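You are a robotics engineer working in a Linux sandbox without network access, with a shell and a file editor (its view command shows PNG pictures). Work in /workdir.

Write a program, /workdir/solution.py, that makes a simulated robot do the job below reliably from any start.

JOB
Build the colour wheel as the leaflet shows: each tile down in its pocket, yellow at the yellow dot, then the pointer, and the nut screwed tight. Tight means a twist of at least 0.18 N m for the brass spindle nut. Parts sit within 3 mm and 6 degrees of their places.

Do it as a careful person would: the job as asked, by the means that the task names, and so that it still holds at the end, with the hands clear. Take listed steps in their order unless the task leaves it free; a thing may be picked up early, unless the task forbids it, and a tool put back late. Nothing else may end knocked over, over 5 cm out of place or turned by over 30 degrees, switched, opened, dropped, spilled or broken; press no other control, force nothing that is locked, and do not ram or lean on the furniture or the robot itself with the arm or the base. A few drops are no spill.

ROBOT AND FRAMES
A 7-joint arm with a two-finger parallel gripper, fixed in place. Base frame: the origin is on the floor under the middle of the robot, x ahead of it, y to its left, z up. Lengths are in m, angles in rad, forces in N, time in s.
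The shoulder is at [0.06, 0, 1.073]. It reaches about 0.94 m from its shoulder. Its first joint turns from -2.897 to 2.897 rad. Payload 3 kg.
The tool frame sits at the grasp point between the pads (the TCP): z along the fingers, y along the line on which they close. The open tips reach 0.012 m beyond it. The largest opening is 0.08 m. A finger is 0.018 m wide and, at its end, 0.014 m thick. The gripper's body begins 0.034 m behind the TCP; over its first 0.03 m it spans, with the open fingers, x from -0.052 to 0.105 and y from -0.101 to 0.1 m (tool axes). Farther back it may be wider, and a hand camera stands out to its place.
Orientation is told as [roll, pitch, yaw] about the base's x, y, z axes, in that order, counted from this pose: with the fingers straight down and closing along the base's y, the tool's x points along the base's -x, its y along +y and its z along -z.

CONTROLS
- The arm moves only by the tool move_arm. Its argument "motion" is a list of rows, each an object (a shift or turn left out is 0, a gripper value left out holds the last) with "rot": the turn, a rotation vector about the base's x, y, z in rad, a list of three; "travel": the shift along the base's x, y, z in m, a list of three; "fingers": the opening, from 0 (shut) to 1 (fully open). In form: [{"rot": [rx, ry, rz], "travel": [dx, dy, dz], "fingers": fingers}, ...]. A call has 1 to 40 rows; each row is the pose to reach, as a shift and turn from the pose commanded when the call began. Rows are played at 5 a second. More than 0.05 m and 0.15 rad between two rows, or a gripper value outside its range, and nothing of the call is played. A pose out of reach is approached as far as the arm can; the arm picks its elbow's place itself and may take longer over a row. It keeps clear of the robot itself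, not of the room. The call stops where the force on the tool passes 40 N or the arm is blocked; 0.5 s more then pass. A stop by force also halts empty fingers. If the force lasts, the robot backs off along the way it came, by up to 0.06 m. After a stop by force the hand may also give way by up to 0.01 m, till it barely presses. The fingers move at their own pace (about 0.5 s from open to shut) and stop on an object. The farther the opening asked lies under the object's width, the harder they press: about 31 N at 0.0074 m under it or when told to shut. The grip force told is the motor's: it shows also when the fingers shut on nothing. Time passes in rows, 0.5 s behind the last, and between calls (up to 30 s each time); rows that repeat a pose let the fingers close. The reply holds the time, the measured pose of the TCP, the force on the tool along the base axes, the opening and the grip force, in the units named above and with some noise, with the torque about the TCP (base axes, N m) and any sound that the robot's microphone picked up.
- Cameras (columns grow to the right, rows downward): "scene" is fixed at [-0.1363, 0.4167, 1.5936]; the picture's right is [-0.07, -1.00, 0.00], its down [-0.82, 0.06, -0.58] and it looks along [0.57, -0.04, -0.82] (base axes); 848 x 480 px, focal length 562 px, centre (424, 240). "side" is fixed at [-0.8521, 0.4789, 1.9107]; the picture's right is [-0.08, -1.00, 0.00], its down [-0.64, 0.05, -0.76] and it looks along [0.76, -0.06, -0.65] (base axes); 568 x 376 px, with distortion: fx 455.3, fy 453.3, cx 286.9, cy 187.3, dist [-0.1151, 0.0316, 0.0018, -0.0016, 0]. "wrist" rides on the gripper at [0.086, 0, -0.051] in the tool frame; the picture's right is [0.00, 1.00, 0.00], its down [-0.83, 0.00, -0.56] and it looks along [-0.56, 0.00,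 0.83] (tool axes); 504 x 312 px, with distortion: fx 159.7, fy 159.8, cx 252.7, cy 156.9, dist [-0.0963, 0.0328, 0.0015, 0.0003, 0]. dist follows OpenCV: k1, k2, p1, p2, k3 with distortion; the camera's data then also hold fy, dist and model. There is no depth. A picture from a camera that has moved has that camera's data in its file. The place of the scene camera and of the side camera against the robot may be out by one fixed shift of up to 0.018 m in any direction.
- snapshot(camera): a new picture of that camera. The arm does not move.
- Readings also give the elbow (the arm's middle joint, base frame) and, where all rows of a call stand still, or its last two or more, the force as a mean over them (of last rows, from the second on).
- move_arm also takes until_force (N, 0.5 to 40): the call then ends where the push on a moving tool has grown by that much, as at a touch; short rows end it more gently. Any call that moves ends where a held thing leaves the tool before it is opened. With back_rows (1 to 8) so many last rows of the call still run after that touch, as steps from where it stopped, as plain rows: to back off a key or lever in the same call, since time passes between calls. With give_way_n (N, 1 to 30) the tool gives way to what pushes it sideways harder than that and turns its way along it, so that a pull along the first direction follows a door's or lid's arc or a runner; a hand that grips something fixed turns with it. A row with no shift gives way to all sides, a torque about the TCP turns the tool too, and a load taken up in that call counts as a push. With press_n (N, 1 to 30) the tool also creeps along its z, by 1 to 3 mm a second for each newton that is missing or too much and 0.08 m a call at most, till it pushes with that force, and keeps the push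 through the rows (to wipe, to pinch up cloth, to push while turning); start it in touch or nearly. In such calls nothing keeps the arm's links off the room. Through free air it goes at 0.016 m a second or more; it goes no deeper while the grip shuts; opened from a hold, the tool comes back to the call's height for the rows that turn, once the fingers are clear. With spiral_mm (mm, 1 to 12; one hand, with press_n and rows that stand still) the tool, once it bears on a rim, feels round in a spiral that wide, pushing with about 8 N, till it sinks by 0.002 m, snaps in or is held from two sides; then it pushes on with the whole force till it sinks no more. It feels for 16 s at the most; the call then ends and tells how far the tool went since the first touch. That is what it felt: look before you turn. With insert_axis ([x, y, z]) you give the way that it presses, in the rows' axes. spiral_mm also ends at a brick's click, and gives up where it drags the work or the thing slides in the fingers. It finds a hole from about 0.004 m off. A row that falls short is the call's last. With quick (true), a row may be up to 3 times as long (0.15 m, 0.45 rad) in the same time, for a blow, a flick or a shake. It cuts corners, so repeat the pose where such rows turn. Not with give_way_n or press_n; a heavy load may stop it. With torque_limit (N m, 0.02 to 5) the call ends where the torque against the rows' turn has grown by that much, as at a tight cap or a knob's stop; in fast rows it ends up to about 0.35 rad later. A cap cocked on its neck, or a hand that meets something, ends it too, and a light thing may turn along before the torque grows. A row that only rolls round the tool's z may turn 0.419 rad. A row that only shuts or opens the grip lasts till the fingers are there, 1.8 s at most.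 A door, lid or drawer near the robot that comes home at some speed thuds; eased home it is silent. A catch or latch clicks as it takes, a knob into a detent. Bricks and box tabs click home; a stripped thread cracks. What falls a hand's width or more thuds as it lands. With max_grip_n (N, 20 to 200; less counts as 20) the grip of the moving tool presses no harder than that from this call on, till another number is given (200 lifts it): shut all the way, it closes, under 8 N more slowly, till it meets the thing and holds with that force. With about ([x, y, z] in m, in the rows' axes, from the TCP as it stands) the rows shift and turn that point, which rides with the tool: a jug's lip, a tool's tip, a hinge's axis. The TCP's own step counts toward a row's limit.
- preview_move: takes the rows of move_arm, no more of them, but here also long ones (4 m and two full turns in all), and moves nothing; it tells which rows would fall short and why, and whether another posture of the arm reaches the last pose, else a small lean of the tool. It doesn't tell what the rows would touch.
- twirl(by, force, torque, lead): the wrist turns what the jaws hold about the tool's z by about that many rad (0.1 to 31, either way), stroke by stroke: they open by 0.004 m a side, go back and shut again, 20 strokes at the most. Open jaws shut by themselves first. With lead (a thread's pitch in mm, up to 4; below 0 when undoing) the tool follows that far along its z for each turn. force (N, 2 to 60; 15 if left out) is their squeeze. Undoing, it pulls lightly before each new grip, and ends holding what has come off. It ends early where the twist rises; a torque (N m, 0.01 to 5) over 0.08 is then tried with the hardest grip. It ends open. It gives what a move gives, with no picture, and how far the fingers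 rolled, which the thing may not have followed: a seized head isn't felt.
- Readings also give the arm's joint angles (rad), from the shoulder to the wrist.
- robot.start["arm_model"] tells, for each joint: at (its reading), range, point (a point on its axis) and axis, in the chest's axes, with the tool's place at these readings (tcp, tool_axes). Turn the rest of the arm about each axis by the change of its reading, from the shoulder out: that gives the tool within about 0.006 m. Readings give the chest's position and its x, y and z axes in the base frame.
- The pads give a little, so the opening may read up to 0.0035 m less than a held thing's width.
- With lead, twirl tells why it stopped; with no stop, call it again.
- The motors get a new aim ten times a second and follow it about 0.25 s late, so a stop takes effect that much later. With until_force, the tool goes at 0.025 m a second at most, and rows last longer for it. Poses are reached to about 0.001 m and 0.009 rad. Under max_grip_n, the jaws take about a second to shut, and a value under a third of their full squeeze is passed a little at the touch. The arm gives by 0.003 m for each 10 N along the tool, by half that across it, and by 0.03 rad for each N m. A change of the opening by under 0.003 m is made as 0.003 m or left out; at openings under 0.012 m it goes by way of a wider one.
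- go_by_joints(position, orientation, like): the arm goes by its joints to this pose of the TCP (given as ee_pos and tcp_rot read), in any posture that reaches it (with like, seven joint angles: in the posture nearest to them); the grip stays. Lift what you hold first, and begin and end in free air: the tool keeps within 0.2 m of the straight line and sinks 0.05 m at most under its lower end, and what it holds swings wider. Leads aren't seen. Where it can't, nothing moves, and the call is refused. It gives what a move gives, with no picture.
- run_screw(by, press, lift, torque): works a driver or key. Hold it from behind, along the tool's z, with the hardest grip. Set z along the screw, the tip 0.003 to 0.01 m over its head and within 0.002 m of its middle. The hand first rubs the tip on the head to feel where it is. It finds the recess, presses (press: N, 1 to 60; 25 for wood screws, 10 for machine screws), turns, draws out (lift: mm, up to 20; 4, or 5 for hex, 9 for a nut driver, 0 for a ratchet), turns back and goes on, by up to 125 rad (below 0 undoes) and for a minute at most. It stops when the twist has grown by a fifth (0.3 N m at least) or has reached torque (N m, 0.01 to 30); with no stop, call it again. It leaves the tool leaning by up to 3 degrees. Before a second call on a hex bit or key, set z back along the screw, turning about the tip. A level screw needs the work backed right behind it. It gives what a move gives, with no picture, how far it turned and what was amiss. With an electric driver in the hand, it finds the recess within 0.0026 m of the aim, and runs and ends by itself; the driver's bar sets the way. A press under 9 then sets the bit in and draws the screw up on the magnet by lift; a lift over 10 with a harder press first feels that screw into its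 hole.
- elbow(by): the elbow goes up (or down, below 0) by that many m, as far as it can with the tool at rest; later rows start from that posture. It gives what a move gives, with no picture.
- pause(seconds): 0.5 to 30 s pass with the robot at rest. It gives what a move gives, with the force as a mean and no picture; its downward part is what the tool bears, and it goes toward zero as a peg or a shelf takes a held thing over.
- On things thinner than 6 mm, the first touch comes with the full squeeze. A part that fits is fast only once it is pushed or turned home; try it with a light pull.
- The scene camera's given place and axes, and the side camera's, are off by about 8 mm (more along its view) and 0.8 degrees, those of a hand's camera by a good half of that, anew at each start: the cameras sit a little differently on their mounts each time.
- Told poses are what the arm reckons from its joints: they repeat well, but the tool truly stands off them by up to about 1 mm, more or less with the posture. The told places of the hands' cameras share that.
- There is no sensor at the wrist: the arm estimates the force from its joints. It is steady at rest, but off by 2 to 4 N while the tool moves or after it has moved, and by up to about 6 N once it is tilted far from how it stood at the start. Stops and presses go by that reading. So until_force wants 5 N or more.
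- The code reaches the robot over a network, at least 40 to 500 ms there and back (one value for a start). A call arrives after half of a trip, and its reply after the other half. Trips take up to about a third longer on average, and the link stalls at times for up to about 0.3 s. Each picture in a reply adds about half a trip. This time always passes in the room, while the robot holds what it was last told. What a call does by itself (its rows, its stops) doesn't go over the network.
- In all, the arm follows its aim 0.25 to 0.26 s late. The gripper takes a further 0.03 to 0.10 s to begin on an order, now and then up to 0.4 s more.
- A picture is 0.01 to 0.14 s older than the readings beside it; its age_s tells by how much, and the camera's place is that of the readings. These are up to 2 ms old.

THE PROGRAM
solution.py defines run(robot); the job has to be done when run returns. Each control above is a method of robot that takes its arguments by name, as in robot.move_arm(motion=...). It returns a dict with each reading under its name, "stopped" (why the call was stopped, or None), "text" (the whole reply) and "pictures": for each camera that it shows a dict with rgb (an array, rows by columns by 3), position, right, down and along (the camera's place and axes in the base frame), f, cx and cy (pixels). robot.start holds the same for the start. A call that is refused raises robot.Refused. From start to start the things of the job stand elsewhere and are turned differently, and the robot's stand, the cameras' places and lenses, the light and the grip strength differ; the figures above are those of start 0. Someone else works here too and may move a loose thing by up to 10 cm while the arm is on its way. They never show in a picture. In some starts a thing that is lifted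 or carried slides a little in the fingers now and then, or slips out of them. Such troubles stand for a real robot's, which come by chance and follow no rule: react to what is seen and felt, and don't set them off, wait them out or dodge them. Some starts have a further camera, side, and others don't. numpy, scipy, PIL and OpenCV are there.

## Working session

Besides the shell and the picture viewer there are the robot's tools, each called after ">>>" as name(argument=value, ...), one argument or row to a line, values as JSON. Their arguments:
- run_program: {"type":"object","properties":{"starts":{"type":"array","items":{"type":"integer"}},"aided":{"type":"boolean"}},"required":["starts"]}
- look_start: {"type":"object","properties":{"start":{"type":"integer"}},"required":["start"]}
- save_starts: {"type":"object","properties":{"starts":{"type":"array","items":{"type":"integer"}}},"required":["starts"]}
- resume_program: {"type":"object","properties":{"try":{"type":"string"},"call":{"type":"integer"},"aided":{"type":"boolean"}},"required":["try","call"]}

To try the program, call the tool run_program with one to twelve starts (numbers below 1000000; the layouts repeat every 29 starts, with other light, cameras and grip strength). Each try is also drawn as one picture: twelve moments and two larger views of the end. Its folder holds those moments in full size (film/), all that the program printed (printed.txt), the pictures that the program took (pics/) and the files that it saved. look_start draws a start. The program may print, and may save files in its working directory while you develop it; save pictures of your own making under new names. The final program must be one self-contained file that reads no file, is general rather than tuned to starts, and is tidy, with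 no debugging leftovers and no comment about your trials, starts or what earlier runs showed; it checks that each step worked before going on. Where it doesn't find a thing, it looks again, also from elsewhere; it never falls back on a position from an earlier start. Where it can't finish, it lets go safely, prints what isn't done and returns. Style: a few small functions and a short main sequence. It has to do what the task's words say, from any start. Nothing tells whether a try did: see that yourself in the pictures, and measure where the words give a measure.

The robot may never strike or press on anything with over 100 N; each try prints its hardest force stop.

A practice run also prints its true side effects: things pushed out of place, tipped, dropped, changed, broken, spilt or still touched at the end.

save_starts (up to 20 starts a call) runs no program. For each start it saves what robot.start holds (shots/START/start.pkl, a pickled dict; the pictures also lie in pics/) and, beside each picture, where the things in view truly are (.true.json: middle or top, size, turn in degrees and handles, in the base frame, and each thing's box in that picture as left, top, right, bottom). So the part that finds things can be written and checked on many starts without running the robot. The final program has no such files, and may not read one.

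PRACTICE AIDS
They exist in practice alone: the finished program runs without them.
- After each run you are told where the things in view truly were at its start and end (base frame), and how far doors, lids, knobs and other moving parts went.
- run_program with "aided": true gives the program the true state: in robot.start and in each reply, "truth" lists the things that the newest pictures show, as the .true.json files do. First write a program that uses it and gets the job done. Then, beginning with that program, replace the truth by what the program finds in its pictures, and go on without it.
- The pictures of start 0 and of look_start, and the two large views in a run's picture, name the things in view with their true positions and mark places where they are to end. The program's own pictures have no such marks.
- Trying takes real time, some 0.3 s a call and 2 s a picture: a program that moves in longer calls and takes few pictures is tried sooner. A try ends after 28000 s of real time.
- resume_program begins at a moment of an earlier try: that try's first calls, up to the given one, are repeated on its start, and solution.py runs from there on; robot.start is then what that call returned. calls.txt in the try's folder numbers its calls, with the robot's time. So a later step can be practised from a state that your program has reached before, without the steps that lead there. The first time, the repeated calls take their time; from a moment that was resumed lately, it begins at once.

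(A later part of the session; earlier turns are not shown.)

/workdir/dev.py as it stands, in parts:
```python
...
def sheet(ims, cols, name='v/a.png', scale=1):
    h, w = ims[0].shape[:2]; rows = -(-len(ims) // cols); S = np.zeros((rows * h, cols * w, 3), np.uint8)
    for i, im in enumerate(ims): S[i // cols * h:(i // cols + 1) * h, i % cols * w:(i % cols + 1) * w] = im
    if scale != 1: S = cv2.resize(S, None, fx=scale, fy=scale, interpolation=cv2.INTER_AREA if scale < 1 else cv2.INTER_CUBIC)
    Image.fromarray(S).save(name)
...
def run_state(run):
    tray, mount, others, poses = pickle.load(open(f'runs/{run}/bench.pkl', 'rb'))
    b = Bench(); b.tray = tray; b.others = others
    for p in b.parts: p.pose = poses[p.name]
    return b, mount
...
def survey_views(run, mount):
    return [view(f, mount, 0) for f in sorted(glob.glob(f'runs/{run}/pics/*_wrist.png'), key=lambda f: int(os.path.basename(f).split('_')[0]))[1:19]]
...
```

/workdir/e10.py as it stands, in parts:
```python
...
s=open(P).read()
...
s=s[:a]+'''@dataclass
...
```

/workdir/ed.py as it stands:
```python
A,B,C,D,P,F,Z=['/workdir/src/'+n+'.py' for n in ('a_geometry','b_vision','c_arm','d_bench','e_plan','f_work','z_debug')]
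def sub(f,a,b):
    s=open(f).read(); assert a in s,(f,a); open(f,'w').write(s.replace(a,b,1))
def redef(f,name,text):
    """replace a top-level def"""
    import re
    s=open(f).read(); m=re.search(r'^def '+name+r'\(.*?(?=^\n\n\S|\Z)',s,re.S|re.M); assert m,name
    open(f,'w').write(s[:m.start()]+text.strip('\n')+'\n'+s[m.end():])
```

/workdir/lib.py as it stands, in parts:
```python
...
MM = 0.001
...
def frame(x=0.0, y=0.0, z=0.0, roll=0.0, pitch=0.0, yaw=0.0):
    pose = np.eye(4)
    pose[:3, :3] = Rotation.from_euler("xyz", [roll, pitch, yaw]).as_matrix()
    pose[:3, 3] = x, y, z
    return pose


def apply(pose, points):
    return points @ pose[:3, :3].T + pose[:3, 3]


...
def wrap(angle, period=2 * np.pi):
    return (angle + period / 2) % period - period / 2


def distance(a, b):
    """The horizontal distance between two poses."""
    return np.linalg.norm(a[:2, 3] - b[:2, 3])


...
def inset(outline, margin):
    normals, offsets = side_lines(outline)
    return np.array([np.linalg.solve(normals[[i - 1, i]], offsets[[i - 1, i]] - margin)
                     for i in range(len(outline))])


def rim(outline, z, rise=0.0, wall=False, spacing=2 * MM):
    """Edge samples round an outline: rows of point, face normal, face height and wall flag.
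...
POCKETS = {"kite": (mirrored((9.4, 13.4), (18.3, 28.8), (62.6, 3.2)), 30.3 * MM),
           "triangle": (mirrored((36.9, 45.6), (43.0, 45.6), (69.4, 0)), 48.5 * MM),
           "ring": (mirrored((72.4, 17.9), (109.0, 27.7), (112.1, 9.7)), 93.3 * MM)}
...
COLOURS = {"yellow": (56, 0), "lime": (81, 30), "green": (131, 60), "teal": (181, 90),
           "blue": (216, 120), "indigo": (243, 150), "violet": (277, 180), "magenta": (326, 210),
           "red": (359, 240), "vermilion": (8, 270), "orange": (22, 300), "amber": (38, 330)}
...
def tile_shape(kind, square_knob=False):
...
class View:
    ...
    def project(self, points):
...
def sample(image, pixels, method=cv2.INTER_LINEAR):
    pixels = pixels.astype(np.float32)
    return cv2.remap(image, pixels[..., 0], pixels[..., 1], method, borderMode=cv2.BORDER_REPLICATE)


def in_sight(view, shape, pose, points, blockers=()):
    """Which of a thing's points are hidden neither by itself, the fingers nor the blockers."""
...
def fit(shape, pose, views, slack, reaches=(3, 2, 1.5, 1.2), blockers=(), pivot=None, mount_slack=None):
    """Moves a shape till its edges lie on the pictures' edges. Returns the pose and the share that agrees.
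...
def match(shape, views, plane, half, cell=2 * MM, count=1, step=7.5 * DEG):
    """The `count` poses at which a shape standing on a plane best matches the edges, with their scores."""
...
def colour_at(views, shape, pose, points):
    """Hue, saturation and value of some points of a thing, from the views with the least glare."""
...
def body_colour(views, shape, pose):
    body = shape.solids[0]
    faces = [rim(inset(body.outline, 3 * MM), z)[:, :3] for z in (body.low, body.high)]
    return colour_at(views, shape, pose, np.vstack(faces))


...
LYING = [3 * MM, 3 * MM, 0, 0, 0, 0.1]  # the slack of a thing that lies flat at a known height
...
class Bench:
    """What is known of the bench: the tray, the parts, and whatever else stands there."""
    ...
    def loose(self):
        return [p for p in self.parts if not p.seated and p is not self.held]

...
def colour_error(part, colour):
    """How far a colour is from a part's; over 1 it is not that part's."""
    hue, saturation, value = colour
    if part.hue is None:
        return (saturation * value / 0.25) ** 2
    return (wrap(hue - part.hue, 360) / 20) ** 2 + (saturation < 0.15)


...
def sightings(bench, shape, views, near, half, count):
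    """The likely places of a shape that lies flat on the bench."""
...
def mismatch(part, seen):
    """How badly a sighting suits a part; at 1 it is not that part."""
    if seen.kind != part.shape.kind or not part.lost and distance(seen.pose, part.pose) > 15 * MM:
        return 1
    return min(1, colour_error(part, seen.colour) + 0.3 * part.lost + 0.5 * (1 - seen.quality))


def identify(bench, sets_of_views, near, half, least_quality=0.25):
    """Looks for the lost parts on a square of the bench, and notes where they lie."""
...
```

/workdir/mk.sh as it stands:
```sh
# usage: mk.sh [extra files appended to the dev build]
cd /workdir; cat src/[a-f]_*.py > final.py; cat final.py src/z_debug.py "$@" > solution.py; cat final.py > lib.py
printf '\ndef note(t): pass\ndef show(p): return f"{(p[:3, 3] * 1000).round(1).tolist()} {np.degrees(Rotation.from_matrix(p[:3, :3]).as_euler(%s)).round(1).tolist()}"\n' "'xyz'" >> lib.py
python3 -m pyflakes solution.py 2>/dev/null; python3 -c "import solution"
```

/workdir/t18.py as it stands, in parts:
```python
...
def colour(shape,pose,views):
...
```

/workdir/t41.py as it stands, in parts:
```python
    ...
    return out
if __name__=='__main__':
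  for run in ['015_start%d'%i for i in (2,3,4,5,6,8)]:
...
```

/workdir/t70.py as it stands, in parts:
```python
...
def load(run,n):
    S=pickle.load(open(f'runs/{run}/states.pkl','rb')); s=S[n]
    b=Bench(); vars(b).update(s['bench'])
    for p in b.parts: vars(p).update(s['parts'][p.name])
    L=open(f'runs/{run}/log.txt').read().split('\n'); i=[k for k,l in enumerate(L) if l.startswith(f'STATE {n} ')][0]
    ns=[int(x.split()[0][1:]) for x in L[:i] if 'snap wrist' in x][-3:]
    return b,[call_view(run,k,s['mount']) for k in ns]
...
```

```bash
cd /workdir; cat src/z_debug.py; cat dev.py; cat dl.sh lg.sh sm.sh; tail -60 runs/024_start35/log.txt | cut -c1-220
```

```text
# ---- development instrumentation
import time as _time, pickle as _pickle, traceback as _tb
_log = None
_state = {}
def note(text):
    global _log
    if _log is None: _log = open("log.txt", "w")
    print(text, file=_log, flush=True)
def show(pose):
    return f"{(pose[:3, 3] * 1000).round(1).tolist()} {np.degrees(Rotation.from_matrix(pose[:3, :3]).as_euler('xyz')).round(1).tolist()}"
def _wrap(name, after):
    f = globals()[name]
    def g(*a, **k):
        t = _time.process_time(); r = f(*a, **k); after(r, _time.process_time() - t, *a, **k); return r
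    globals()[name] = g
_run = run
class _Spy:
    def __init__(self, robot): self._r, self.n = robot, 0
    def __getattr__(self, name):
        f = getattr(self._r, name)
        if not callable(f) or isinstance(f, type): return f
        def g(**k):
            self.n += 1; r = f(**k)
            extra = {a: b for a, b in r.items() if a not in ('stopped','text','time','ee_pos','tcp_rot','force','torque','width','finger_force','joint angles','elbow','chest position','chest axes','pictures','mean force','taken') and not a.startswith('joints allow')}
            if 'spiral_mm' in k: note(f"SPIRAL {r['stopped']}")
            if name == 'snapshot': note(f"#{self.n} snap {k['camera']}")
            else: note(f"#{self.n} {name} {len(k.get('motion', []))} {({a: b for a, b in k.items() if a != 'motion'}) or ''} t={r['time']} p={r['ee_pos']} r={r['tcp_rot']} F={r['force']} Tz={r['torque'][2]} w={r['width']} q={np.round(r['joint angles'], 2).tolist()} {'STOP ' + r['stopped'] if r['stopped'] else ''} {extra or ''}")
            return r
        return g
def run(robot):
    t = _time.time(); spy = _Spy(robot); last = {}
    def fitted(r, dt, shape, pose, views, *a, **k):
        last['fit'] = r
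        if k.get('blockers') is not None and len(a) and a[0] is SEATED: last['home'] = r
        if len(views) < 5 and not last.get('quiet'): note(f"  fit {shape.kind} ag={r[1]:.2f} d={show(inverse(pose) @ r[0])}")
    _wrap("fit", fitted)
    _wrap("refit", lambda r, dt, *a, **k: last.update(fit=r))
    _wrap("direct_grasp", lambda r, dt, bench, part, pose: note(f"PLAN {part.name} {show(pose)} {r and (round(r.yaw / DEG), r.shift)} {dt:.1f}s"))
    _wrap("any_grasp", lambda r, dt, bench, part: note(f"FETCH {part.name} r={radius(part.pose[:, 3]):.3f} {r and (type(r).__name__, round(r.yaw / DEG), round(r.pitch / DEG), r.shift, round(r.play, 3), r.rise, [round(float(x), 1) for x in lean_and_skew(inverse(r.tool()))])} {dt:.1f}s"))
    _wrap("free_spot", lambda r, dt, *a: note(f"SPOT {show(r)} {dt:.1f}s"))
    def quiet(name):
        f = globals()[name]
        def g(*a, **k):
            last['quiet'] = True
            try: return f(*a, **k)
            finally: last['quiet'] = False
        globals()[name] = g
    quiet("sightings"); quiet("find_askew")
    _wrap("sightings", lambda r, dt, bench, shape, *a: r and note(f"  seen {shape.kind} {dt:.1f}s " + "; ".join(f"{(s.pose[:2, 3] * 1000).round().astype(int).tolist()} q={s.quality:.2f} h{s.colour[0]:.0f} s{s.colour[1]:.2f}" for s in r)))
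    _wrap("find_askew", lambda r, dt, bench, part, views: note(f"ASKEW {part.name} {None if r is None else show(inverse(bench.tray) @ r)} {dt:.0f}s"))
    _wrap("seen_at_seat", lambda r, dt, bench, part, views: note(f"HOME? {part.name} {'Y' if r is not None and is_home(bench, part, r) else 'N'} {last['home'][1]:.2f} {show(inverse(bench.tray @ part.seat) @ last['home'][0])}"))
    _grip = measure_grip
    def grip(arm, bench, view):
        before = bench.grip; _grip(arm, bench, view); note(f"GRIP {bench.held.name} {last['fit'][1]:.2f} {show(bench.grip @ inverse(before))}")
    globals()['measure_grip'] = grip
    _wrap("travel", lambda r, dt, *a: dt > 2 and note(f"SLOWROUTE {dt:.0f}s"))
    _wrap("twist", lambda r, dt, arm: note(f"NUT twist {r:.2f} z={arm.stance[2]:.4f}"))
    def saved(r, dt, arm, bench, *a):
        note(f"EXPLORED tray {show(bench.tray)} mount {show(arm.mount)} missing {[p.name for p in bench.parts if p.lost]} {dt:.1f}s")
        _pickle.dump((bench.tray, arm.mount, bench.others, {p.name: p.pose for p in bench.parts}), open("bench.pkl", "wb"))
    _wrap("explore", saved)
    _wrap("pick", lambda r, dt, arm, bench, part, grasp: note(f"PICKED {part.name} {np.degrees([grasp.yaw, grasp.pitch]).round().tolist()} {grasp.shift} w={arm.opening}"))
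    _init = Trouble.__init__
    def init(self, text): _init(self, text); note(f"TROUBLE {text}")
    Trouble.__init__ = init
    _advance, states = advance, {}
    def adv(arm, bench, part):
        _state['bench'] = bench
        states[spy.n] = dict(aim=arm.aim.copy(), mount=arm.mount, part=part.name, held=bench.held and bench.held.name,
                             bench={k: v for k, v in vars(bench).items() if k not in ('parts', 'held')},
                             parts={p.name: {k: (list(v) if k in ('tried', 'sought') else v) for k, v in vars(p).items() if k != 'shape'} for p in bench.parts})
        _pickle.dump(states, open("states.pkl", "wb"))
        note(f"STATE {spy.n} {part.name} try {part.attempts}")
        _advance(arm, bench, part)
    globals()['advance'] = adv
    if 'RESUME' in globals():
        def restored(arm, bench):
            import base64; s = _pickle.loads(base64.b64decode(RESUME))
            arm.aim, arm.mount = s['aim'], s['mount']; vars(bench).update(s['bench'])
            bench.parts = [p for p in bench.parts if p.name in s['parts']]
            for p in bench.parts:
                vars(p).update(s['parts'][p.name]); p.attempts = min(p.attempts, 1)
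                if p.name == s['held']: bench.held = p
        globals()['explore'] = restored
    if 'inject' in globals(): inject(spy)
    try: _run(spy)
    finally: note(f"END real {_time.time() - t:.0f}s cpu {_time.process_time():.0f}s")
import glob, json, os, pickle, time, sys
from lib import *
from PIL import Image
MOUNT = np.eye(4); MOUNT[:3, :3] = Rotation.from_matrix(np.c_[[0, 1, 0], [-0.829, 0, -0.559], [-0.559, 0, 0.829]]).as_matrix(); MOUNT[:3, 3] = 0.086, 0, -0.051
def picture(path):
    d = json.load(open(path[:-4] + '.json')); d['rgb'] = np.array(Image.open(path).convert('RGB'))
    for k in ('position', 'right', 'down', 'along'): d[k] = np.array(d[k])
    return d
def view(path, mount=np.eye(4), opening=0.08):
    v = View(picture(path), mount)
    if 'wrist' in path: v.tool = v.told @ inverse(MOUNT); v.opening = opening
    v.path = path
    return v
def wrist(run, **k): return [view(p, **k) for p in sorted(glob.glob(f'runs/{run}/pics/*_wrist.png'))]
def sheet(ims, cols, name='v/a.png', scale=1):
    h, w = ims[0].shape[:2]; rows = -(-len(ims) // cols); S = np.zeros((rows * h, cols * w, 3), np.uint8)
    for i, im in enumerate(ims): S[i // cols * h:(i // cols + 1) * h, i % cols * w:(i % cols + 1) * w] = im
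    if scale != 1: S = cv2.resize(S, None, fx=scale, fy=scale, interpolation=cv2.INTER_AREA if scale < 1 else cv2.INTER_CUBIC)
    Image.fromarray(S).save(name)
def truth(start): 
    out = {}
    for f in glob.glob(f'shots/{start % 29}/pics/*.true.json'):
        for t in json.load(open(f))['things']: out[t['name']] = t
    return out
def overlay(v, shape, pose, blockers=(), half=55, up=5, reach=1.2, centre=None, dots=True):
    c = v.project(apply(pose, np.array([0, 0, 0.012]))) if centre is None else np.array(centre, float)
    M = np.array([[up, 0, up * (half - c[0])], [0, up, up * (half - c[1])]])
    im = cv2.warpAffine(v.rgb, M, (2 * half * up, 2 * half * up), flags=cv2.INTER_CUBIC)
    if dots:
        pts, normals, edge, found = find_edges(v, shape, pose, reach, blockers)
        px = v.project(apply(pose, pts)); miss = ((px - edge) * normals).sum(1)
        for p, m, f in zip(px, miss, found):
            q = (M @ np.r_[p, 1]).round().astype(int)
            cv2.circle(im, tuple(map(int, q)), 2, (0, 255, 0) if f and abs(m) < 0.6 else (255, 0, 0) if f else (255, 255, 255), -1)
    return im
def run_state(run):
    tray, mount, others, poses = pickle.load(open(f'runs/{run}/bench.pkl', 'rb'))
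    b = Bench(); b.tray = tray; b.others = others
    for p in b.parts: p.pose = poses[p.name]
    return b, mount
def call_view(run, n, mount, opening=None):
    import re
    snaps = []; w = 0
    for l in open(f'runs/{run}/log.txt'):
        if l[0] == '#' and ' w=' in l: w = float(re.search(r' w=([-\d.e]+)', l)[1])
        if l[0] == '#' and 'snap wrist' in l: snaps.append((int(l.split()[0][1:]), w))
    files = sorted(glob.glob(f'runs/{run}/pics/*_wrist.png'), key=lambda f: int(os.path.basename(f).split('_')[0]))[1:]
    i = [s[0] for s in snaps].index(n)
    return view(files[i], mount, snaps[i][1] if opening is None else opening)
def survey_views(run, mount):
    return [view(f, mount, 0) for f in sorted(glob.glob(f'runs/{run}/pics/*_wrist.png'), key=lambda f: int(os.path.basename(f).split('_')[0]))[1:19]]
def plot_map(b, size=640):
    im=np.full((size,size,3),255,np.uint8); c=b.tray[:2,3]
    P=lambda p:(int(size/2-(p[1]-c[1])/1.3*size),int(size/2-(p[0]-c[0])/1.3*size))
    for p in b.others[np.argsort(b.others[:,2])]:
        h=p[2]-b.height; col=cv2.applyColorMap(np.uint8([[min(255,h/0.3*255)]]),cv2.COLORMAP_JET)[0,0][::-1]
        cv2.circle(im,P(p),1,tuple(int(x) for x in (col if h>LOW_THING else (190,190,190))),-1)
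    cv2.circle(im,P(c),int(TRAY_RADIUS/1.3*size),(0,0,0),1); cv2.circle(im,P(SHOULDER),6,(0,0,0),-1)
    for p in b.parts:
        if p.pose is not None:
            o=apply(p.pose,np.c_[p.shape.solids[0].outline,np.zeros(len(p.shape.solids[0].outline))])
            col=cv2.cvtColor(np.uint8([[[(p.hue or 0)/2,255,220]]]),cv2.COLOR_HSV2RGB)[0,0]
            cv2.fillConvexPoly(im,np.int32([P(q) for q in o]),tuple(int(x) for x in col))
    return im
def records(run):
    b,m=run_state(run); out=[]
    for d in pickle.load(open(f'runs/{run}/data.pkl','rb')):
        t=d['told']; v=View(dict(rgb=d['rgb'],f=d['focus'][0],fy=d['focus'][1],cx=d['centre'][0],cy=d['centre'][1],dist=d['lens'],right=t[:3,0],down=t[:3,1],along=t[:3,2],position=t[:3,3]),m,d['tool'],d['opening'])
        d['view']=v; d['p']=[p for p in b.parts if p.name==d['part']][0]; out.append(d)
    return b,m,out
def six(p): return np.r_[p[:3,3]*1000,np.degrees(Rotation.from_matrix(p[:3,:3]).as_euler('xyz'))]

def drops(run):
    b,m=run_state(run); out=[]
    for d in pickle.load(open(f'runs/{run}/drops.pkl','rb')):
        vs=[]
        for e in d['views']:
            t=e['told']; vs.append(View(dict(rgb=e['rgb'],f=e['focus'][0],fy=e['focus'][1],cx=e['centre'][0],cy=e['centre'][1],dist=e['lens'],right=t[:3,0],down=t[:3,1],along=t[:3,2],position=t[:3,3]),m,e['tool'],e['opening']))
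        d['views']=vs; out.append(d)
    return out
def state(run,n):
    S=pickle.load(open(f'runs/{run}/states.pkl','rb')); s=S[n]
    b=Bench(); vars(b).update(s['bench']); b.parts=[p for p in b.parts if p.name in s['parts']]
    for p in b.parts: vars(p).update(s['parts'][p.name])
    b.held=next((p for p in b.parts if p.name==s['held']),None)
    return b,[p for p in b.parts if p.name==s['part']][0],s
def after(run,word,k=0):
    """state and three views after the k-th log line that starts with word"""
    L=open(f'runs/{run}/log.txt').read().split('\n'); i=[j for j,l in enumerate(L) if l.startswith(word)][k]
    ns=[int(x.split()[1]) for x in L[i:] if x.startswith('STATE')]; b,part,s=state(run,ns[0])
    return b,part,[call_view(run,int(x.split()[0][1:]),s['mount']) for x in [x for x in L[i:] if 'snap wrist' in x][:3]],ns
# drops digest
grep -E "^(DROP|TROUBLE|END|ASKEW|FETCH|GIVEUP|HOME\? .* N|SPOT)" runs/$1/log.txt | grep -v "left the tool" | sed -E 's/ tile//; s/stopped in row [0-9]+: //; s/; the commanded pose.*//; s/, / /g; s/np.float64//g; s/^(ASKEW|FETCH|HOME\?) [a-z]+ (kite|triangle|ring)/\1/; s/TROUBLE the [a-z]+ (kite|triangle|ring)/T/' | cut -c1-100 | awk '/^DROP/{printf "\n"} {printf "%s | ", $0}' | cut -c1-${2:-420}
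# usage: lg.sh run from to : compact log
sed -n "/^#$2 /,/^#$3 /p" runs/$1/log.txt | sed -e 's/ q=\[[^]]*\]//' -e 's/np.float64//g' -e 's/move_arm/mv/' | cut -c1-${4:-190}
# usage: sm.sh run : one line per pick
grep -E "^(EXPLORED|TROUBLE|END|SPIRAL|HOME|GRIP|PICKED|ASKEW|NUT|SPOT|DRAG)" runs/$1/log.txt | sed -E 's/ tile//; s/stopped in row [0-9]+: //; s/; the commanded pose.*//; s/, / /g; s/^(GRIP|HOME\?|ASKEW) [a-z]+ (kite|triangle|ring)/\1/; s/it sank and bears again or is held from two sides/ok/; s/np.float64//g' | cut -c1-110 | awk '/^PICKED|^EXPL/{printf "\n"} {printf "%s | ", $0}' | cut -c1-${2:-420}
TROUBLE the yellow ring tile is out of reach
STATE 339 yellow ring tile try 7
PLAN yellow ring tile [486.5, 517.1, 740.4] [0.0, 0.0, -129.8] None 1.3s
FETCH yellow ring tile r=0.670 None 66.3s
TROUBLE the yellow ring tile is out of reach
STATE 339 yellow ring tile try 8
PLAN yellow ring tile [486.5, 517.1, 740.4] [0.0, 0.0, -129.8] None 1.3s
FETCH yellow ring tile r=0.670 None 65.6s
TROUBLE the yellow ring tile is out of reach
STATE 339 yellow ring tile try 9
PLAN yellow ring tile [486.5, 517.1, 740.4] [0.0, 0.0, -129.8] None 1.4s
FETCH yellow ring tile r=0.670 None 65.6s
TROUBLE the yellow ring tile is out of reach
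STATE 339 yellow ring tile try 10
PLAN yellow ring tile [486.5, 517.1, 740.4] [0.0, 0.0, -129.8] None 1.4s
FETCH yellow ring tile r=0.670 None 66.4s
TROUBLE the yellow ring tile is out of reach
STATE 339 yellow ring tile try 11
PLAN yellow ring tile [486.5, 517.1, 740.4] [0.0, 0.0, -129.8] None 1.4s
FETCH yellow ring tile r=0.670 None 63.8s
TROUBLE the yellow ring tile is out of reach
STATE 339 yellow ring tile try 12
PLAN yellow ring tile [486.5, 517.1, 740.4] [0.0, 0.0, -129.8] None 1.5s
FETCH yellow ring tile r=0.670 None 60.6s
TROUBLE the yellow ring tile is out of reach
STATE 339 yellow ring tile try 13
PLAN yellow ring tile [486.5, 517.1, 740.4] [0.0, 0.0, -129.8] None 1.2s
FETCH yellow ring tile r=0.670 None 60.6s
TROUBLE the yellow ring tile is out of reach
STATE 339 yellow ring tile try 14
PLAN yellow ring tile [486.5, 517.1, 740.4] [0.0, 0.0, -129.8] None 1.4s
FETCH yellow ring tile r=0.670 None 66.6s
TROUBLE the yellow ring tile is out of reach
STATE 339 yellow ring tile try 15
PLAN yellow ring tile [486.5, 517.1, 740.4] [0.0, 0.0, -129.8] None 1.4s
FETCH yellow ring tile r=0.670 None 66.6s
TROUBLE the yellow ring tile is out of reach
STATE 339 yellow ring tile try 16
PLAN yellow ring tile [486.5, 517.1, 740.4] [0.0, 0.0, -129.8] None 1.2s
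FETCH yellow ring tile r=0.670 None 65.8s
TROUBLE the yellow ring tile is out of reach
STATE 339 yellow ring tile try 17
PLAN yellow ring tile [486.5, 517.1, 740.4] [0.0, 0.0, -129.8] None 1.3s
FETCH yellow ring tile r=0.670 None 61.0s
TROUBLE the yellow ring tile is out of reach
STATE 339 yellow ring tile try 18
PLAN yellow ring tile [486.5, 517.1, 740.4] [0.0, 0.0, -129.8] None 1.5s
FETCH yellow ring tile r=0.670 None 65.7s
TROUBLE the yellow ring tile is out of reach
STATE 339 yellow ring tile try 19
PLAN yellow ring tile [486.5, 517.1, 740.4] [0.0, 0.0, -129.8] None 1.4s
FETCH yellow ring tile r=0.670 None 65.4s
TROUBLE the yellow ring tile is out of reach
STATE 339 yellow ring tile try 20
PLAN yellow ring tile [486.5, 517.1, 740.4] [0.0, 0.0, -129.8] None 1.3s
FETCH yellow ring tile r=0.670 None 66.4s
TROUBLE the yellow ring tile is out of reach
TROUBLE the yellow ring tile could not be put in its place
#340 move_arm 1  t=731.8 p=[0.3153, 0.5946, 1.0803] r=[0.004, 0.752, -1.974] F=[3.4, -0.4, -0.5] Tz=0.21 w=0.0 q=[-1.45, -0.1, 2.64, 2.25, 0.25, 0.05, -3.34]  
END real 1945s cpu 1487s
```

```bash
cd /workdir; grep -n -E "^(EXPLORED|TROUBLE|DROP|PICKED|PLAN|FETCH|STATE|  seen|ASKEW)" runs/024_start35/log.txt | cut -c1-420 | awk 'NR<12 || NR>45' | head -70
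```

```text
46:  seen kite 6.8s [661, 175] q=0.81 h60 s0.62; [610, 109] q=0.84 h215 s0.70; [756, 227] q=0.78 h356 s0.74; [488, 518] q=0.38 h55 s0.44
47:  seen triangle 7.3s [775, 104] q=0.87 h28 s0.70; [711, 68] q=0.78 h133 s0.66; [690, -22] q=0.72 h283 s0.63
48:  seen ring 8.1s [488, 517] q=0.83 h56 s0.42; [398, 599] q=0.76 h69 s0.54; [205, 591] q=0.71 h180 s0.63; [307, 502] q=0.73 h59 s0.46; [270, 443] q=0.79 h29 s0.56; [272, 649] q=0.73 h285 s0.56; [443, 474] q=0.75 h12 s0.48; [175, 505] q=0.67 h131 s0.58; [359, 451] q=0.72 h318 s0.53; [482, 739] q=0.67 h210 s0.42; [336, 377] q=0.64 h246 s0.46; [346, 750] q=0.66 h359 s0.67; [755, 227] q=0.39 h357 s0.72; [611, 109] q=0.
49:  seen pointer 5.4s [918, 215] q=0.57 h338 s0.07
50:  seen nut 3.5s [79, 629] q=0.68 h2 s0.65; [493, 165] q=0.83 h34 s0.68
51:  seen kite 2.8s [661, 176] q=0.83 h60 s0.41; [610, 110] q=0.80 h210 s0.64; [756, 227] q=0.71 h356 s0.75; [703, -64] q=0.49 h57 s0.16; [204, 591] q=0.42 h178 s0.41
52:  seen kite 3.0s [662, 175] q=0.75 h60 s0.35; [611, 109] q=0.82 h211 s0.58; [756, 227] q=0.69 h356 s0.71
53:  seen kite 3.1s [662, 174] q=0.76 h59 s0.57; [611, 109] q=0.84 h216 s0.62; [756, 226] q=0.76 h357 s0.67; [272, 649] q=0.47 h289 s0.48; [176, 503] q=0.39 h130 s0.50
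54:  seen kite 2.8s [661, 174] q=0.86 h59 s0.57; [756, 226] q=0.76 h357 s0.67; [611, 108] q=0.82 h216 s0.61; [482, 739] q=0.52 h199 s0.40; [272, 649] q=0.51 h292 s0.49
55:  seen kite 2.4s [610, 108] q=0.81 h215 s0.56; [756, 226] q=0.80 h356 s0.62; [661, 174] q=0.78 h60 s0.45; [481, 738] q=0.59 h206 s0.53; [272, 648] q=0.55 h284 s0.55
56:  seen kite 2.7s [661, 174] q=0.87 h60 s0.38; [756, 226] q=0.83 h356 s0.62; [610, 108] q=0.83 h214 s0.45; [709, -74] q=0.43 h32 s0.37; [335, 376] q=0.41 h248 s0.42; [358, 450] q=0.40 h312 s0.49
91:  seen pointer 1.5s [918, 213] q=0.66 h347 s0.05
92:  seen pointer 1.5s [918, 215] q=0.66 h327 s0.05
93:  seen pointer 1.4s [918, 215] q=0.65 h347 s0.05
94:  seen pointer 1.5s [918, 215] q=0.67 h327 s0.06
95:  seen pointer 1.7s [918, 215] q=0.63 h324 s0.07
96:  seen pointer 1.6s [918, 215] q=0.56 h320 s0.06
97:  seen pointer 1.6s [918, 214] q=0.47 h300 s0.04
98:  seen nut 0.6s [79, 629] q=0.90 h1 s0.57; [493, 165] q=0.77 h35 s0.69
99:  seen nut 0.6s [79, 629] q=0.82 h1 s0.58; [493, 165] q=0.81 h34 s0.67; [757, 564] q=0.48 h38 s0.54
100:  seen nut 0.6s [80, 628] q=0.84 h2 s0.61; [493, 165] q=0.84 h37 s0.66; [548, 640] q=0.50 h112 s0.14
101:  seen nut 0.6s [493, 164] q=0.90 h38 s0.65; [80, 627] q=0.70 h3 s0.63; [695, 638] q=0.50 h41 s0.52; [485, 743] q=0.41 h201 s0.47; [769, 501] q=0.38 h49 s0.56
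102:  seen nut 0.6s [493, 164] q=0.93 h60 s0.13; [80, 627] q=0.68 h3 s0.63
103:  seen nut 0.5s [493, 164] q=0.81 h60 s0.01
104:  seen nut 0.6s [78, 629] q=0.82 h2 s0.74
105:  seen nut 0.6s [78, 629] q=0.83 h2 s0.74
106:  seen nut 0.6s [78, 630] q=0.86 h1 s0.71
107:EXPLORED tray [544.7, 332.5, 740.4] [0.0, 0.0, 45.0] mount [1.4, 0.4, 6.3] [0.2, 0.2, 0.8] missing ['amber ring tile'] 174.7s
108:STATE 40 blue kite tile try 1
109:PLAN blue kite tile [610.1, 109.0, 740.4] [0.0, 0.0, 36.8] (0, 0) 2.2s
119:PICKED blue kite tile [0.0, 0.0] 0 w=0.0128
141:STATE 58 yellow kite tile try 1
142:PLAN yellow kite tile [661.1, 175.1, 740.4] [0.0, 0.0, 40.3] (0, 0) 2.3s
153:PICKED yellow kite tile [0.0, 0.0] 0 w=0.0128
156:DROP yellow kite tile at [19.0, -74.3, 37.8] [-0.1, 0.2, -4.6]
157:TROUBLE the arm did not get there (the held thing left the tool)
160:STATE 70 yellow kite tile try 2
185:  seen kite 0.4s [755, 227] q=0.61 h357 s0.76
186:  seen nut 0.1s [492, 166] q=0.75 h39 s0.70
187:ASKEW yellow kite tile [4.7, -100.5, 44.4] [-83.6, 20.2, -31.2] 9s
188:STATE 82 yellow kite tile try 3
189:FETCH yellow kite tile r=0.618 ('Pinch', 292, 0, 0, 0.016, 0, [1.5, 0.2]) 3.1s
199:PICKED yellow kite tile [292.0, 0.0] 0 w=0.0535
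200:PLAN yellow kite tile [644.5, 192.5, 740.4] [0.0, 0.0, -29.2] (340, 0) 2.2s
208:STATE 97 yellow kite tile try 4
216:  seen kite 0.5s [643, 184] q=0.89 h60 s0.53; [756, 227] q=0.81 h356 s0.69
217:  seen triangle 0.7s [711, 69] q=0.78 h130 s0.61; [774, 104] q=0.81 h28 s0.74
218:  seen ring 0.8s [755, 227] q=0.39 h355 s0.68
219:STATE 104 red kite tile try 1
220:PLAN red kite tile [755.7, 226.9, 740.4] [0.0, 0.0, 58.9] (20, 0) 1.8s
230:PICKED red kite tile [20.0, 0.0] 0 w=0.0128
250:STATE 120 yellow kite tile try 5
251:PLAN yellow kite tile [643.4, 183.8, 740.4] [0.0, 0.0, 89.7] (20, 0) 2.2s
261:PICKED yellow kite tile [20.0, 0.0] 0 w=0.0125
288:STATE 138 violet triangle tile try 1
289:PLAN violet triangle tile [690.1, -22.2, 740.4] [0.0, 0.0, -79.7] (180, 0) 1.6s
300:PICKED violet triangle tile [180.0, 0.0] 0 w=0.0128
319:STATE 155 green triangle tile try 1
320:PLAN green triangle tile [711.0, 68.4, 740.4] [0.0, 0.0, 36.6] (0, 0) 2.2s
329:PICKED green triangle tile [0.0, 0.0] 0 w=0.0126
351:STATE 172 orange triangle tile try 1
352:PLAN orange triangle tile [774.6, 103.8, 740.4] [0.0, 0.0, 31.2] (10, 0) 2.5s
363:PICKED orange triangle tile [10.0, 0.0] 0 w=0.013
382:STATE 189 orange ring tile try 1
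383:PLAN orange ring tile [269.9, 443.4, 740.4] [0.0, 0.0, 54.2] (40, 0) 2.0s
394:PICKED orange ring tile [40.0, 0.0] 0 w=0.0129
422:STATE 208 green ring tile try 1
423:PLAN green ring tile [175.4, 504.7, 740.4] [0.0, 0.0, -157.2] (330, 0) 1.6s
434:PICKED green ring tile [330.0, 0.0] 0 w=0.013
453:STATE 225 yellow ring tile try 1
```

```bash
cd /workdir; cat > t77.py <<'E'
from dev import *
run='024_start35'
b,m=run_state(run); vs=survey_views(run,m)
sh=tile_shape('ring')
for name,xy,yaw in (('amber',(0.488,0.517),None),('yellow',(0.307,0.502),None),('lime',(0.398,0.599),None),('orange',(0.270,0.443),None)):
    pose=match(sh,vs,frame(*xy,0.7404),0.01)[0][0]; pose=fit(sh,pose,vs,LYING)[0]
    body=sh.solids[0]; pts=np.vstack([rim(inset(body.outline,3*MM),z)[:,:3] for z in (body.low,body.high)])
    print(name)
    for v in vs:
        c=pts[in_sight(v,sh,pose,pts)]
        if len(c)>=4:
            rgb=np.median(sample(v.rgb,v.project(apply(pose,c))[None])[0],0)
            print('  ',rgb.astype(int).tolist(),cv2.cvtColor(np.float32([[rgb/255]]),cv2.COLOR_RGB2HSV)[0,0].round(2).tolist()[:1],end='')
    print()
sheet([vs[i].rgb for i in (0,1,2,11,12,13)],2,scale=1.5)
E
rm -f v/a.png; python3 t77.py
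```

```text
amber
   [255, 251, 169] [57.189998626708984]   [255, 254, 179] [59.209999084472656]   [255, 254, 222] [58.18000030517578]   [255, 254, 201] [58.88999938964844]   [255, 253, 154] [58.810001373291016]   [255, 254, 173] [59.27000045776367]   [255, 254, 181] [59.189998626708984]   [255, 249, 136] [56.970001220703125]   [255, 248, 149] [56.040000915527344]   [255, 253, 187] [58.2400016784668]   [255, 254, 192] [59.04999923706055]   [254, 220, 146] [41.11000061035156]   [254, 235, 137] [50.0]   [255, 254, 174] [59.630001068115234]   [255, 239, 125] [52.619998931884766]   [255, 254, 195] [59.0]
yellow
   [255, 255, 188] [60.0]   [255, 255, 204] [60.0]   [255, 255, 251] [60.0]   [255, 255, 220] [60.0]   [255, 255, 204] [60.0]   [255, 255, 158] [60.0]   [255, 255, 193] [60.0]   [255, 255, 122] [60.0]   [255, 254, 123] [59.54999923706055]   [255, 254, 138] [59.4900016784668]   [255, 254, 140] [59.47999954223633]   [255, 255, 166] [60.0]   [255, 254, 110] [59.59000015258789]   [255, 255, 217] [60.0]
lime
   [245, 254, 162] [65.87000274658203]   [255, 255, 201] [60.0]   [252, 255, 172] [62.16999816894531]   [252, 255, 149] [61.70000076293945]   [238, 254, 117] [66.9800033569336]   [253, 255, 124] [60.91999816894531]   [226, 254, 97] [70.69999694824219]   [220, 253, 110] [73.8499984741211]   [218, 252, 121] [75.56999969482422]   [226, 253, 150] [75.7300033569336]   [241, 255, 179] [71.05000305175781]   [237, 255, 168] [72.41000366210938]   [233, 255, 112] [69.2300033569336]   [253, 255, 146] [61.099998474121094]
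orange
   [251, 184, 152] [19.190000534057617]   [254, 213, 179] [27.200000762939453]   [255, 254, 242] [57.689998626708984]   [254, 225, 181] [36.40999984741211]   [254, 222, 165] [38.310001373291016]   [253, 194, 128] [31.68000030517578]   [255, 217, 149] [38.4900016784668]   [251, 167, 98] [27.059999465942383]   [254, 171, 103] [27.020000457763672]   [255, 187, 118] [30.219999313354492]   [250, 169, 95] [28.649999618530273]   [255, 218, 152] [38.45000076293945]
```

View /workdir/v/a.png

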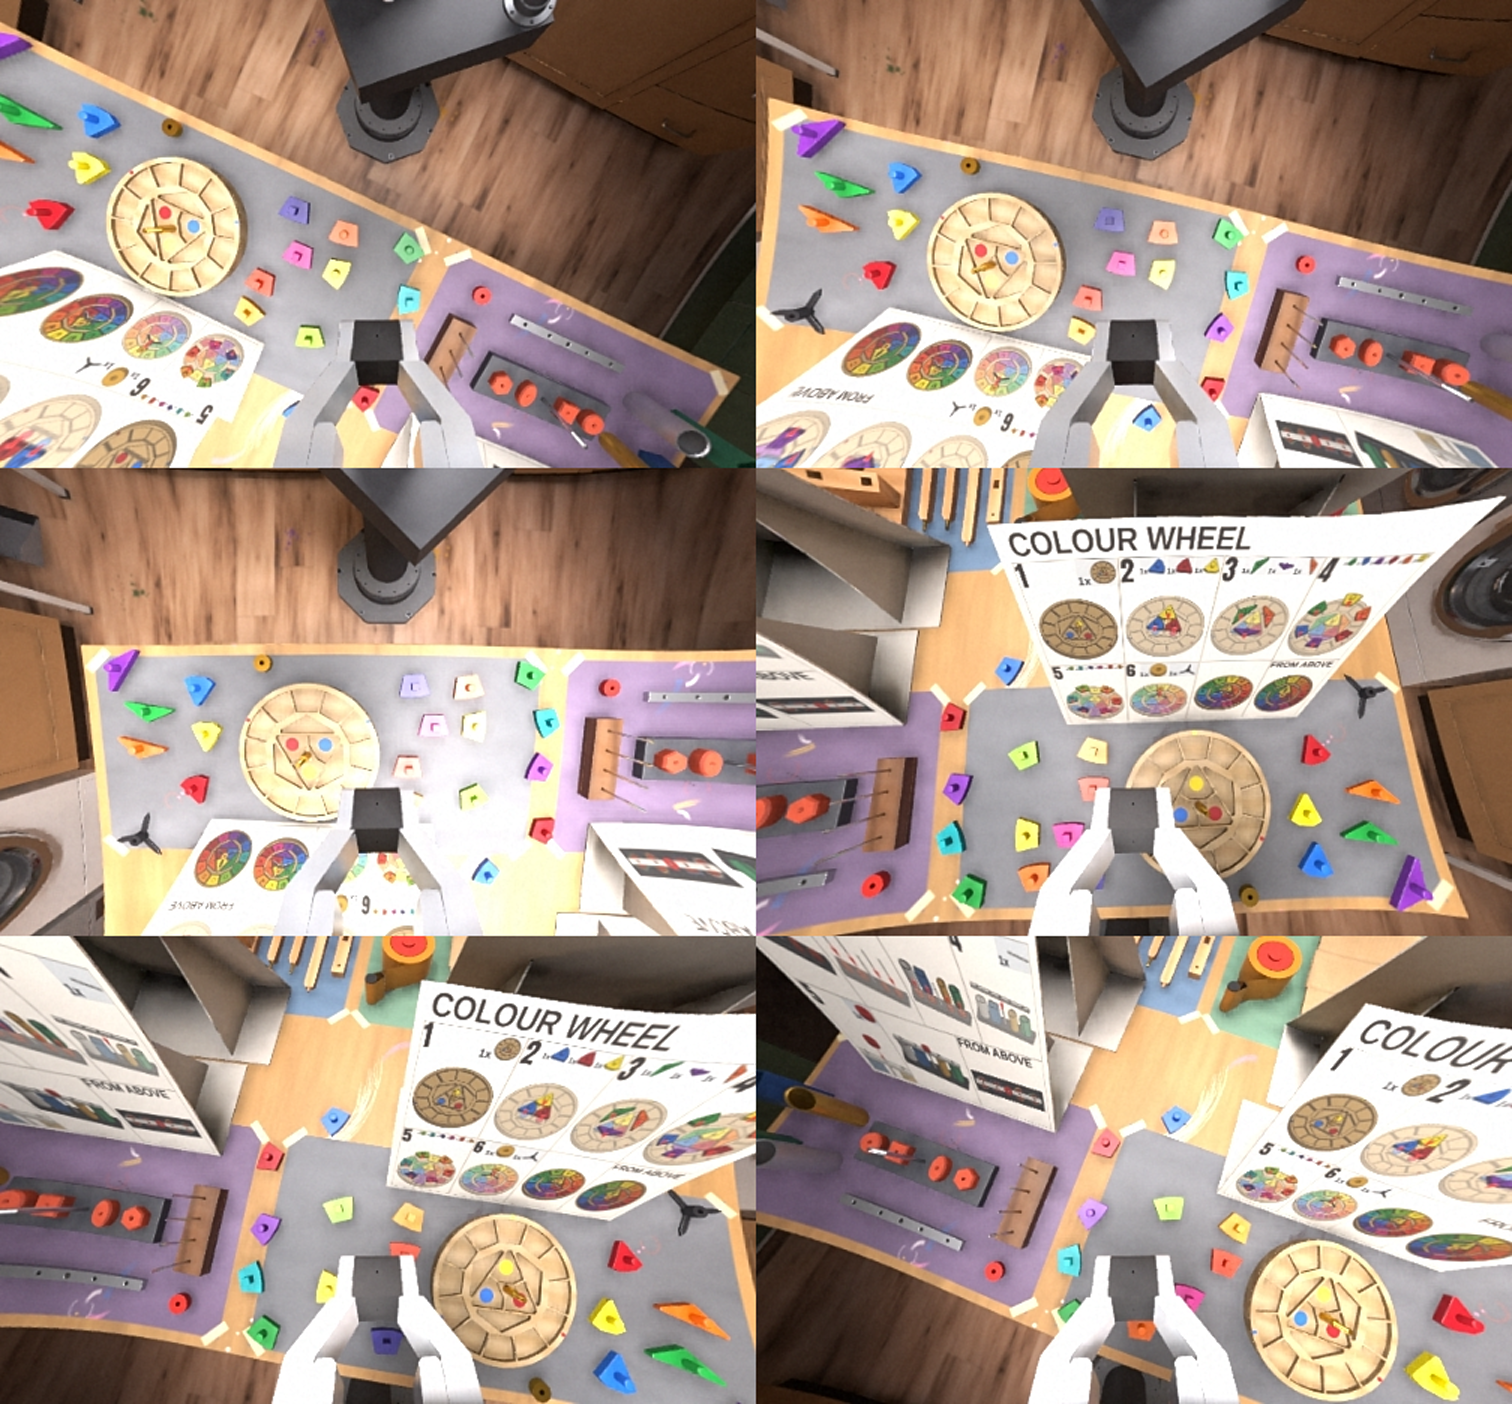

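```bash
cd /workdir; cat > t78.py <<'E'
# dataset of per-view samples for tile colours
from dev import *
import re
data=[]
for d in sorted(glob.glob('runs/*/bench.pkl')):
    run=d.split('/')[1]
    try:
        b,m=run_state(run); vs=survey_views(run,m)
    except Exception as e: print(run,'skip',repr(e)[:50]); continue
    if len(vs)<18: continue
    if run=='024_start35':
        P={p.name:p for p in b.parts}; sh=tile_shape('ring')
        for n,xy in (('amber',(0.488,0.517)),('yellow',(0.307,0.502))): P[n+' ring tile'].pose=fit(sh,match(sh,vs,frame(*xy,b.tray[2,3]),0.01)[0][0],vs,LYING)[0]
    for p in b.parts[:18]:
        if p.pose is None: continue
        sh=tile_shape(p.shape.kind); body,knob=sh.solids
        groups=dict(top=np.vstack([rim(inset(body.outline,3*MM),body.high)[:,:3]]),
          knob=np.vstack([rim(inset(knob.outline,-0.1*MM),z,spacing=1)[:,:3] for z in (14*MM,18*MM,22*MM)]),
          side=rim(inset(body.outline,-0.1*MM),7*MM)[:,:3])
        rec=[]
        for v in vs:
            r={}
            for k,pts in groups.items():
                c=pts[in_sight(v,sh,p.pose,pts)]
                r[k]=sample(v.rgb,v.project(apply(p.pose,c))[None])[0] if len(c) else np.zeros((0,3),np.uint8)
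            rec.append(r)
        data.append((run,p.name,rec))
pickle.dump(data,open('colours.pkl','wb')); print(len(data),len({d[0] for d in data}))
E
python3 t78.py
```

```text
1009 57
```

```bash
cd /workdir; cat > t79.py <<'E'
from dev import *
data=pickle.load(open('colours.pkl','rb'))
def hsv(rgb): return cv2.cvtColor(np.float32([[np.asarray(rgb)/255]]),cv2.COLOR_RGB2HSV)[0,0].astype(float)
def est(rec,keys,clip=256,share=0.5,least=4,pen=0):
    cols=[]
    for r in rec:
        px=np.vstack([r[k] for k in keys]).astype(float)
        if len(px)<4: continue
        ok=px[px.max(1)<clip]
        if len(ok)>=least: cols.append((0,np.median(ok,0)))
        else: cols.append((1,np.median(px,0)))
    if not cols: return np.zeros(3)
    if any(c[0]==0 for c in cols): cols=[c for c in cols if c[0]==0]
    cols=sorted((c[1] for c in cols),key=lambda rgb: rgb.min()/(rgb.max()+1))
    return hsv(np.median(cols[:max(1,int(np.ceil(len(cols)*share)))],0))
def report(name,f,sub=lambda rec:[rec]):
    out={}
    for run,n,rec in data:
        c=n.split()[0]
        for r in sub(rec):
            e=f(r)
            if e[2]>0: out.setdefault(c,[]).append((wrap(e[0]-COLOURS[c][0],360),run))
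    print(name)
    print('  '+' '.join(f"{c[:3]} {np.median([x for x,_ in v]):.0f}[{np.percentile([x for x,_ in v],P):.0f},{np.percentile([x for x,_ in v],100-P):.0f}]" for c,v in sorted(out.items(),key=lambda kv:COLOURS[kv[0]][1])))
if __name__=='__main__':
  for P,sub in ((0,lambda rec:[rec]),(0.5,lambda rec:[rec[i:i+3] for i in (0,4,8,11,15)])):
    report('top',lambda r:est(r,['top']),sub)
    report('top clip',lambda r:est(r,['top'],250),sub)
    report('top+knob clip',lambda r:est(r,['top','knob'],250),sub)
    report('top+knob clip 2',lambda r:est(r,['top','knob'],248,least=2),sub)
    report('all clip',lambda r:est(r,['top','knob','side'],250),sub)
    report('all clip 240',lambda r:est(r,['top','knob','side'],240,least=3),sub)
E
python3 t79.py
```

```text
top
  yel 0[-6,7] lim -1[-12,3] gre 0[-11,8] tea -0[-6,5] blu -1[-7,5] ind 0[-4,7] vio 2[-8,16] mag -0[-10,6] red -1[-6,8] ver 1[-1,4] ora 2[-3,7] amb 3[-1,18]
top clip
  yel -0[-6,7] lim -0[-6,3] gre 0[-11,8] tea -0[-6,5] blu -1[-7,5] ind 0[-4,7] vio 2[-8,16] mag -0[-11,6] red -1[-6,8] ver 1[-1,3] ora 1[-4,6] amb 3[-3,10]
top+knob clip
  yel -0[-6,6] lim -2[-6,7] gre 1[-10,7] tea -1[-7,5] blu -1[-13,2] ind 0[-4,7] vio 2[-9,15] mag -1[-10,4] red -2[-5,4] ver 1[-2,5] ora 1[-3,5] amb 1[-4,9]
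top+knob clip 2
  yel -0[-6,6] lim -1[-6,4] gre 1[-10,7] tea -1[-7,5] blu -1[-12,4] ind 0[-4,7] vio 2[-9,15] mag -1[-10,6] red -2[-5,4] ver 1[-1,4] ora 1[-3,5] amb 1[-5,9]
all clip
  yel -1[-6,5] lim 2[-6,9] gre -1[-16,12] tea 0[-7,9] blu 1[-18,7] ind -1[-6,11] vio 1[-10,18] mag 1[-5,10] red -1[-6,7] ver -1[-6,4] ora -1[-7,4] amb -4[-9,2]
all clip 240
  yel -2[-9,5] lim 1[-6,9] gre -1[-16,12] tea 0[-7,9] blu 1[-12,6] ind -1[-6,11] vio 1[-10,17] mag 2[-5,11] red -1[-6,9] ver -0[-5,7] ora -1[-7,5] amb -3[-8,2]
top
  yel 1[-6,8] lim 0[-20,12] gre -1[-48,9] tea 0[-9,7] blu 0[-52,25] ind 0[-9,8] vio 2[-12,38] mag -1[-17,10] red -1[-7,39] ver 1[-3,6] ora 1[-5,10] amb 3[-4,21]
top clip
  yel 0[-6,8] lim 0[-20,12] gre -1[-48,9] tea 0[-9,7] blu 0[-45,25] ind 0[-9,8] vio 1[-12,28] mag -1[-17,10] red -1[-7,36] ver 1[-3,6] ora 1[-5,8] amb 3[-5,21]
top+knob clip
  yel -1[-7,7] lim 0[-9,12] gre -0[-52,8] tea -0[-9,7] blu -0[-149,10] ind 1[-8,10] vio 2[-12,73] mag -0[-13,10] red -1[-6,36] ver 1[-3,4] ora 1[-6,5] amb 1[-6,13]
top+knob clip 2
  yel -1[-7,7] lim 0[-9,12] gre -0[-52,8] tea -0[-9,7] blu -0[-149,10] ind 1[-8,10] vio 2[-12,49] mag -0[-12,10] red -1[-6,37] ver 1[-3,4] ora 1[-6,6] amb -0[-7,12]
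all clip
  yel -2[-7,7] lim 3[-9,15] gre -1[-85,12] tea -0[-14,8] blu 1[-38,31] ind 0[-10,158] vio 1[-13,45] mag 2[-10,14] red -1[-7,37] ver -0[-6,6] ora -1[-8,9] amb -3[-12,11]
all clip 240
  yel -2[-7,5] lim 3[-7,15] gre -1[-82,12] tea -0[-14,8] blu 2[-37,20] ind 0[-10,158] vio 1[-13,45] mag 2[-9,14] red -1[-7,32] ver -0[-7,6] ora -1[-9,8] amb -4[-11,10]
```

```bash
cd /workdir; cat > e14.py <<'E'
from ed import *
redef(B,'colour_at','''def colour_at(views, shape, pose, points):
    """Hue, saturation and value of some points of a thing, from the pixels and views with the least glare."""
    patches = [sample(view.rgb, view.project(apply(pose, points))[None])[0][in_sight(view, shape, pose, points)]
               for view in views]
    unclipped = [patch[patch.max(1) < 250] for patch in patches]
    colours = ([np.median(patch, 0) for patch in unclipped if len(patch) >= 4]
               or [np.median(patch, 0) for patch in patches if len(patch) >= 4] or [np.zeros(3)])
    colours.sort(key=lambda rgb: rgb.min() / (rgb.max() + 1))
    rgb = np.median(colours[:(len(colours) + 1) // 2], 0)
    return cv2.cvtColor(np.float32([[rgb / 255]]), cv2.COLOR_RGB2HSV)[0, 0].astype(float)
''')
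redef(B,'body_colour','''def body_colour(views, shape, pose):
    body = shape.solids[0]
    faces = [rim(inset(body.outline, 3 * MM), z) for z in (body.low, body.high)]
    if shape.kind in POCKETS:  # a knob's sides are shaded where a tile's top is overexposed
        faces += [rim(shape.solids[1].outline, z * MM) for z in (14, 18, 22)]
    return colour_at(views, shape, pose, np.vstack(faces)[:, :3])
''')
redef(D,'mismatch','''def mismatch(part, seen):
    """How badly a sighting suits a part; at 1 it is not that part."""
    return min(1, 0.6 * colour_error(part, seen.colour) + 1.15 * (1 - seen.quality) + (seen.kind != part.shape.kind))
''')
redef(D,'identify','''def identify(bench, sets_of_views, near, half, least_quality=0.25):
    """Looks for the lost parts on a square of the bench, and notes where they lie."""
    lost, known, found = [p for p in bench.loose() if p.lost], [p for p in bench.loose() if not p.lost], []
    for _, (first, *rest) in itertools.groupby(bench.loose(), lambda p: p.shape.kind):
        for views in sets_of_views:
            found += sightings(bench, first.shape, views, near, half, len(rest) + 7)
    found = [s for s in found if s.quality > least_quality and all(distance(s.pose, p.pose) > 15 * MM for p in known)
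             and all(s.quality >= other.quality or distance(s.pose, other.pose) > 25 * MM for other in found)]
    costs = np.array([[mismatch(part, seen) for seen in found] for part in lost]).reshape(len(lost), len(found))
    for i, j in zip(*linear_sum_assignment(costs)):
        if costs[i, j] < 1:
            lost[i].pose, lost[i].colour, lost[i].lost = found[j].pose, found[j].colour, False
''')
E
python3 e14.py; sh mk.sh; cat > t80.py <<'E'
# identification on saved surveys: compare with what was stored, list costs
from dev import *
import lib
from multiprocessing import Pool
def one(run):
    cv2.setNumThreads(1)
    old,m=run_state(run); vs=survey_views(run,m)
    b=Bench(); b.tray=old.tray; b.height=old.tray[2,3]
    identify(b,[vs],b.tray,0.6)
    out=[]
    for p,q in zip(b.parts,old.parts):
        if p.pose is None or q.pose is None: out.append(f"{p.name}: {'none' if p.pose is None else 'found'}/{'none' if q.pose is None else 'found'}")
        elif distance(p.pose,q.pose)>3*MM: out.append(f"{p.name}: differs {distance(p.pose,q.pose)*1000:.0f}")
        elif p.hue and abs(wrap(p.colour[0]-p.hue,360))>11: out.append(f"({p.name} {wrap(p.colour[0]-p.hue,360):.0f})")
    return run,out
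runs=sorted({d[0] for d in pickle.load(open('colours.pkl','rb'))})
with Pool(2) as P:
    for run,out in P.imap(one,runs[::-1]): print(run,out,flush=True)
E
timeout 570 python3 t80.py
```

```text
024_start37 []
024_start36 []
024_start35 ['yellow ring tile: differs 182', 'amber ring tile: found/none']
024_start34 []
023_start33 []
023_start32 []
023_start31 []
023_start30 []
022_start53 []
022_start51 ['(violet triangle tile 15)']
022_start50 []
022_start46 []
021_start28 []
021_start27 ['violet ring tile: none/found', 'indigo ring tile: none/found']
020_start25 []
020_start24 []
019_start45 []
019_start23 []
019_start22 []
019_start21 []
019_start20 []
019_start19 []
019_start18 []
019_start17 []
018_start5 []
018_start16 []
018_start15 []
018_start14 []
018_start13 []
018_start12 []
018_start10 []
018_start0 ['blue ring tile: none/found']
017_start9 []
017_start3 []
017_start26 []
017_start11 []
```

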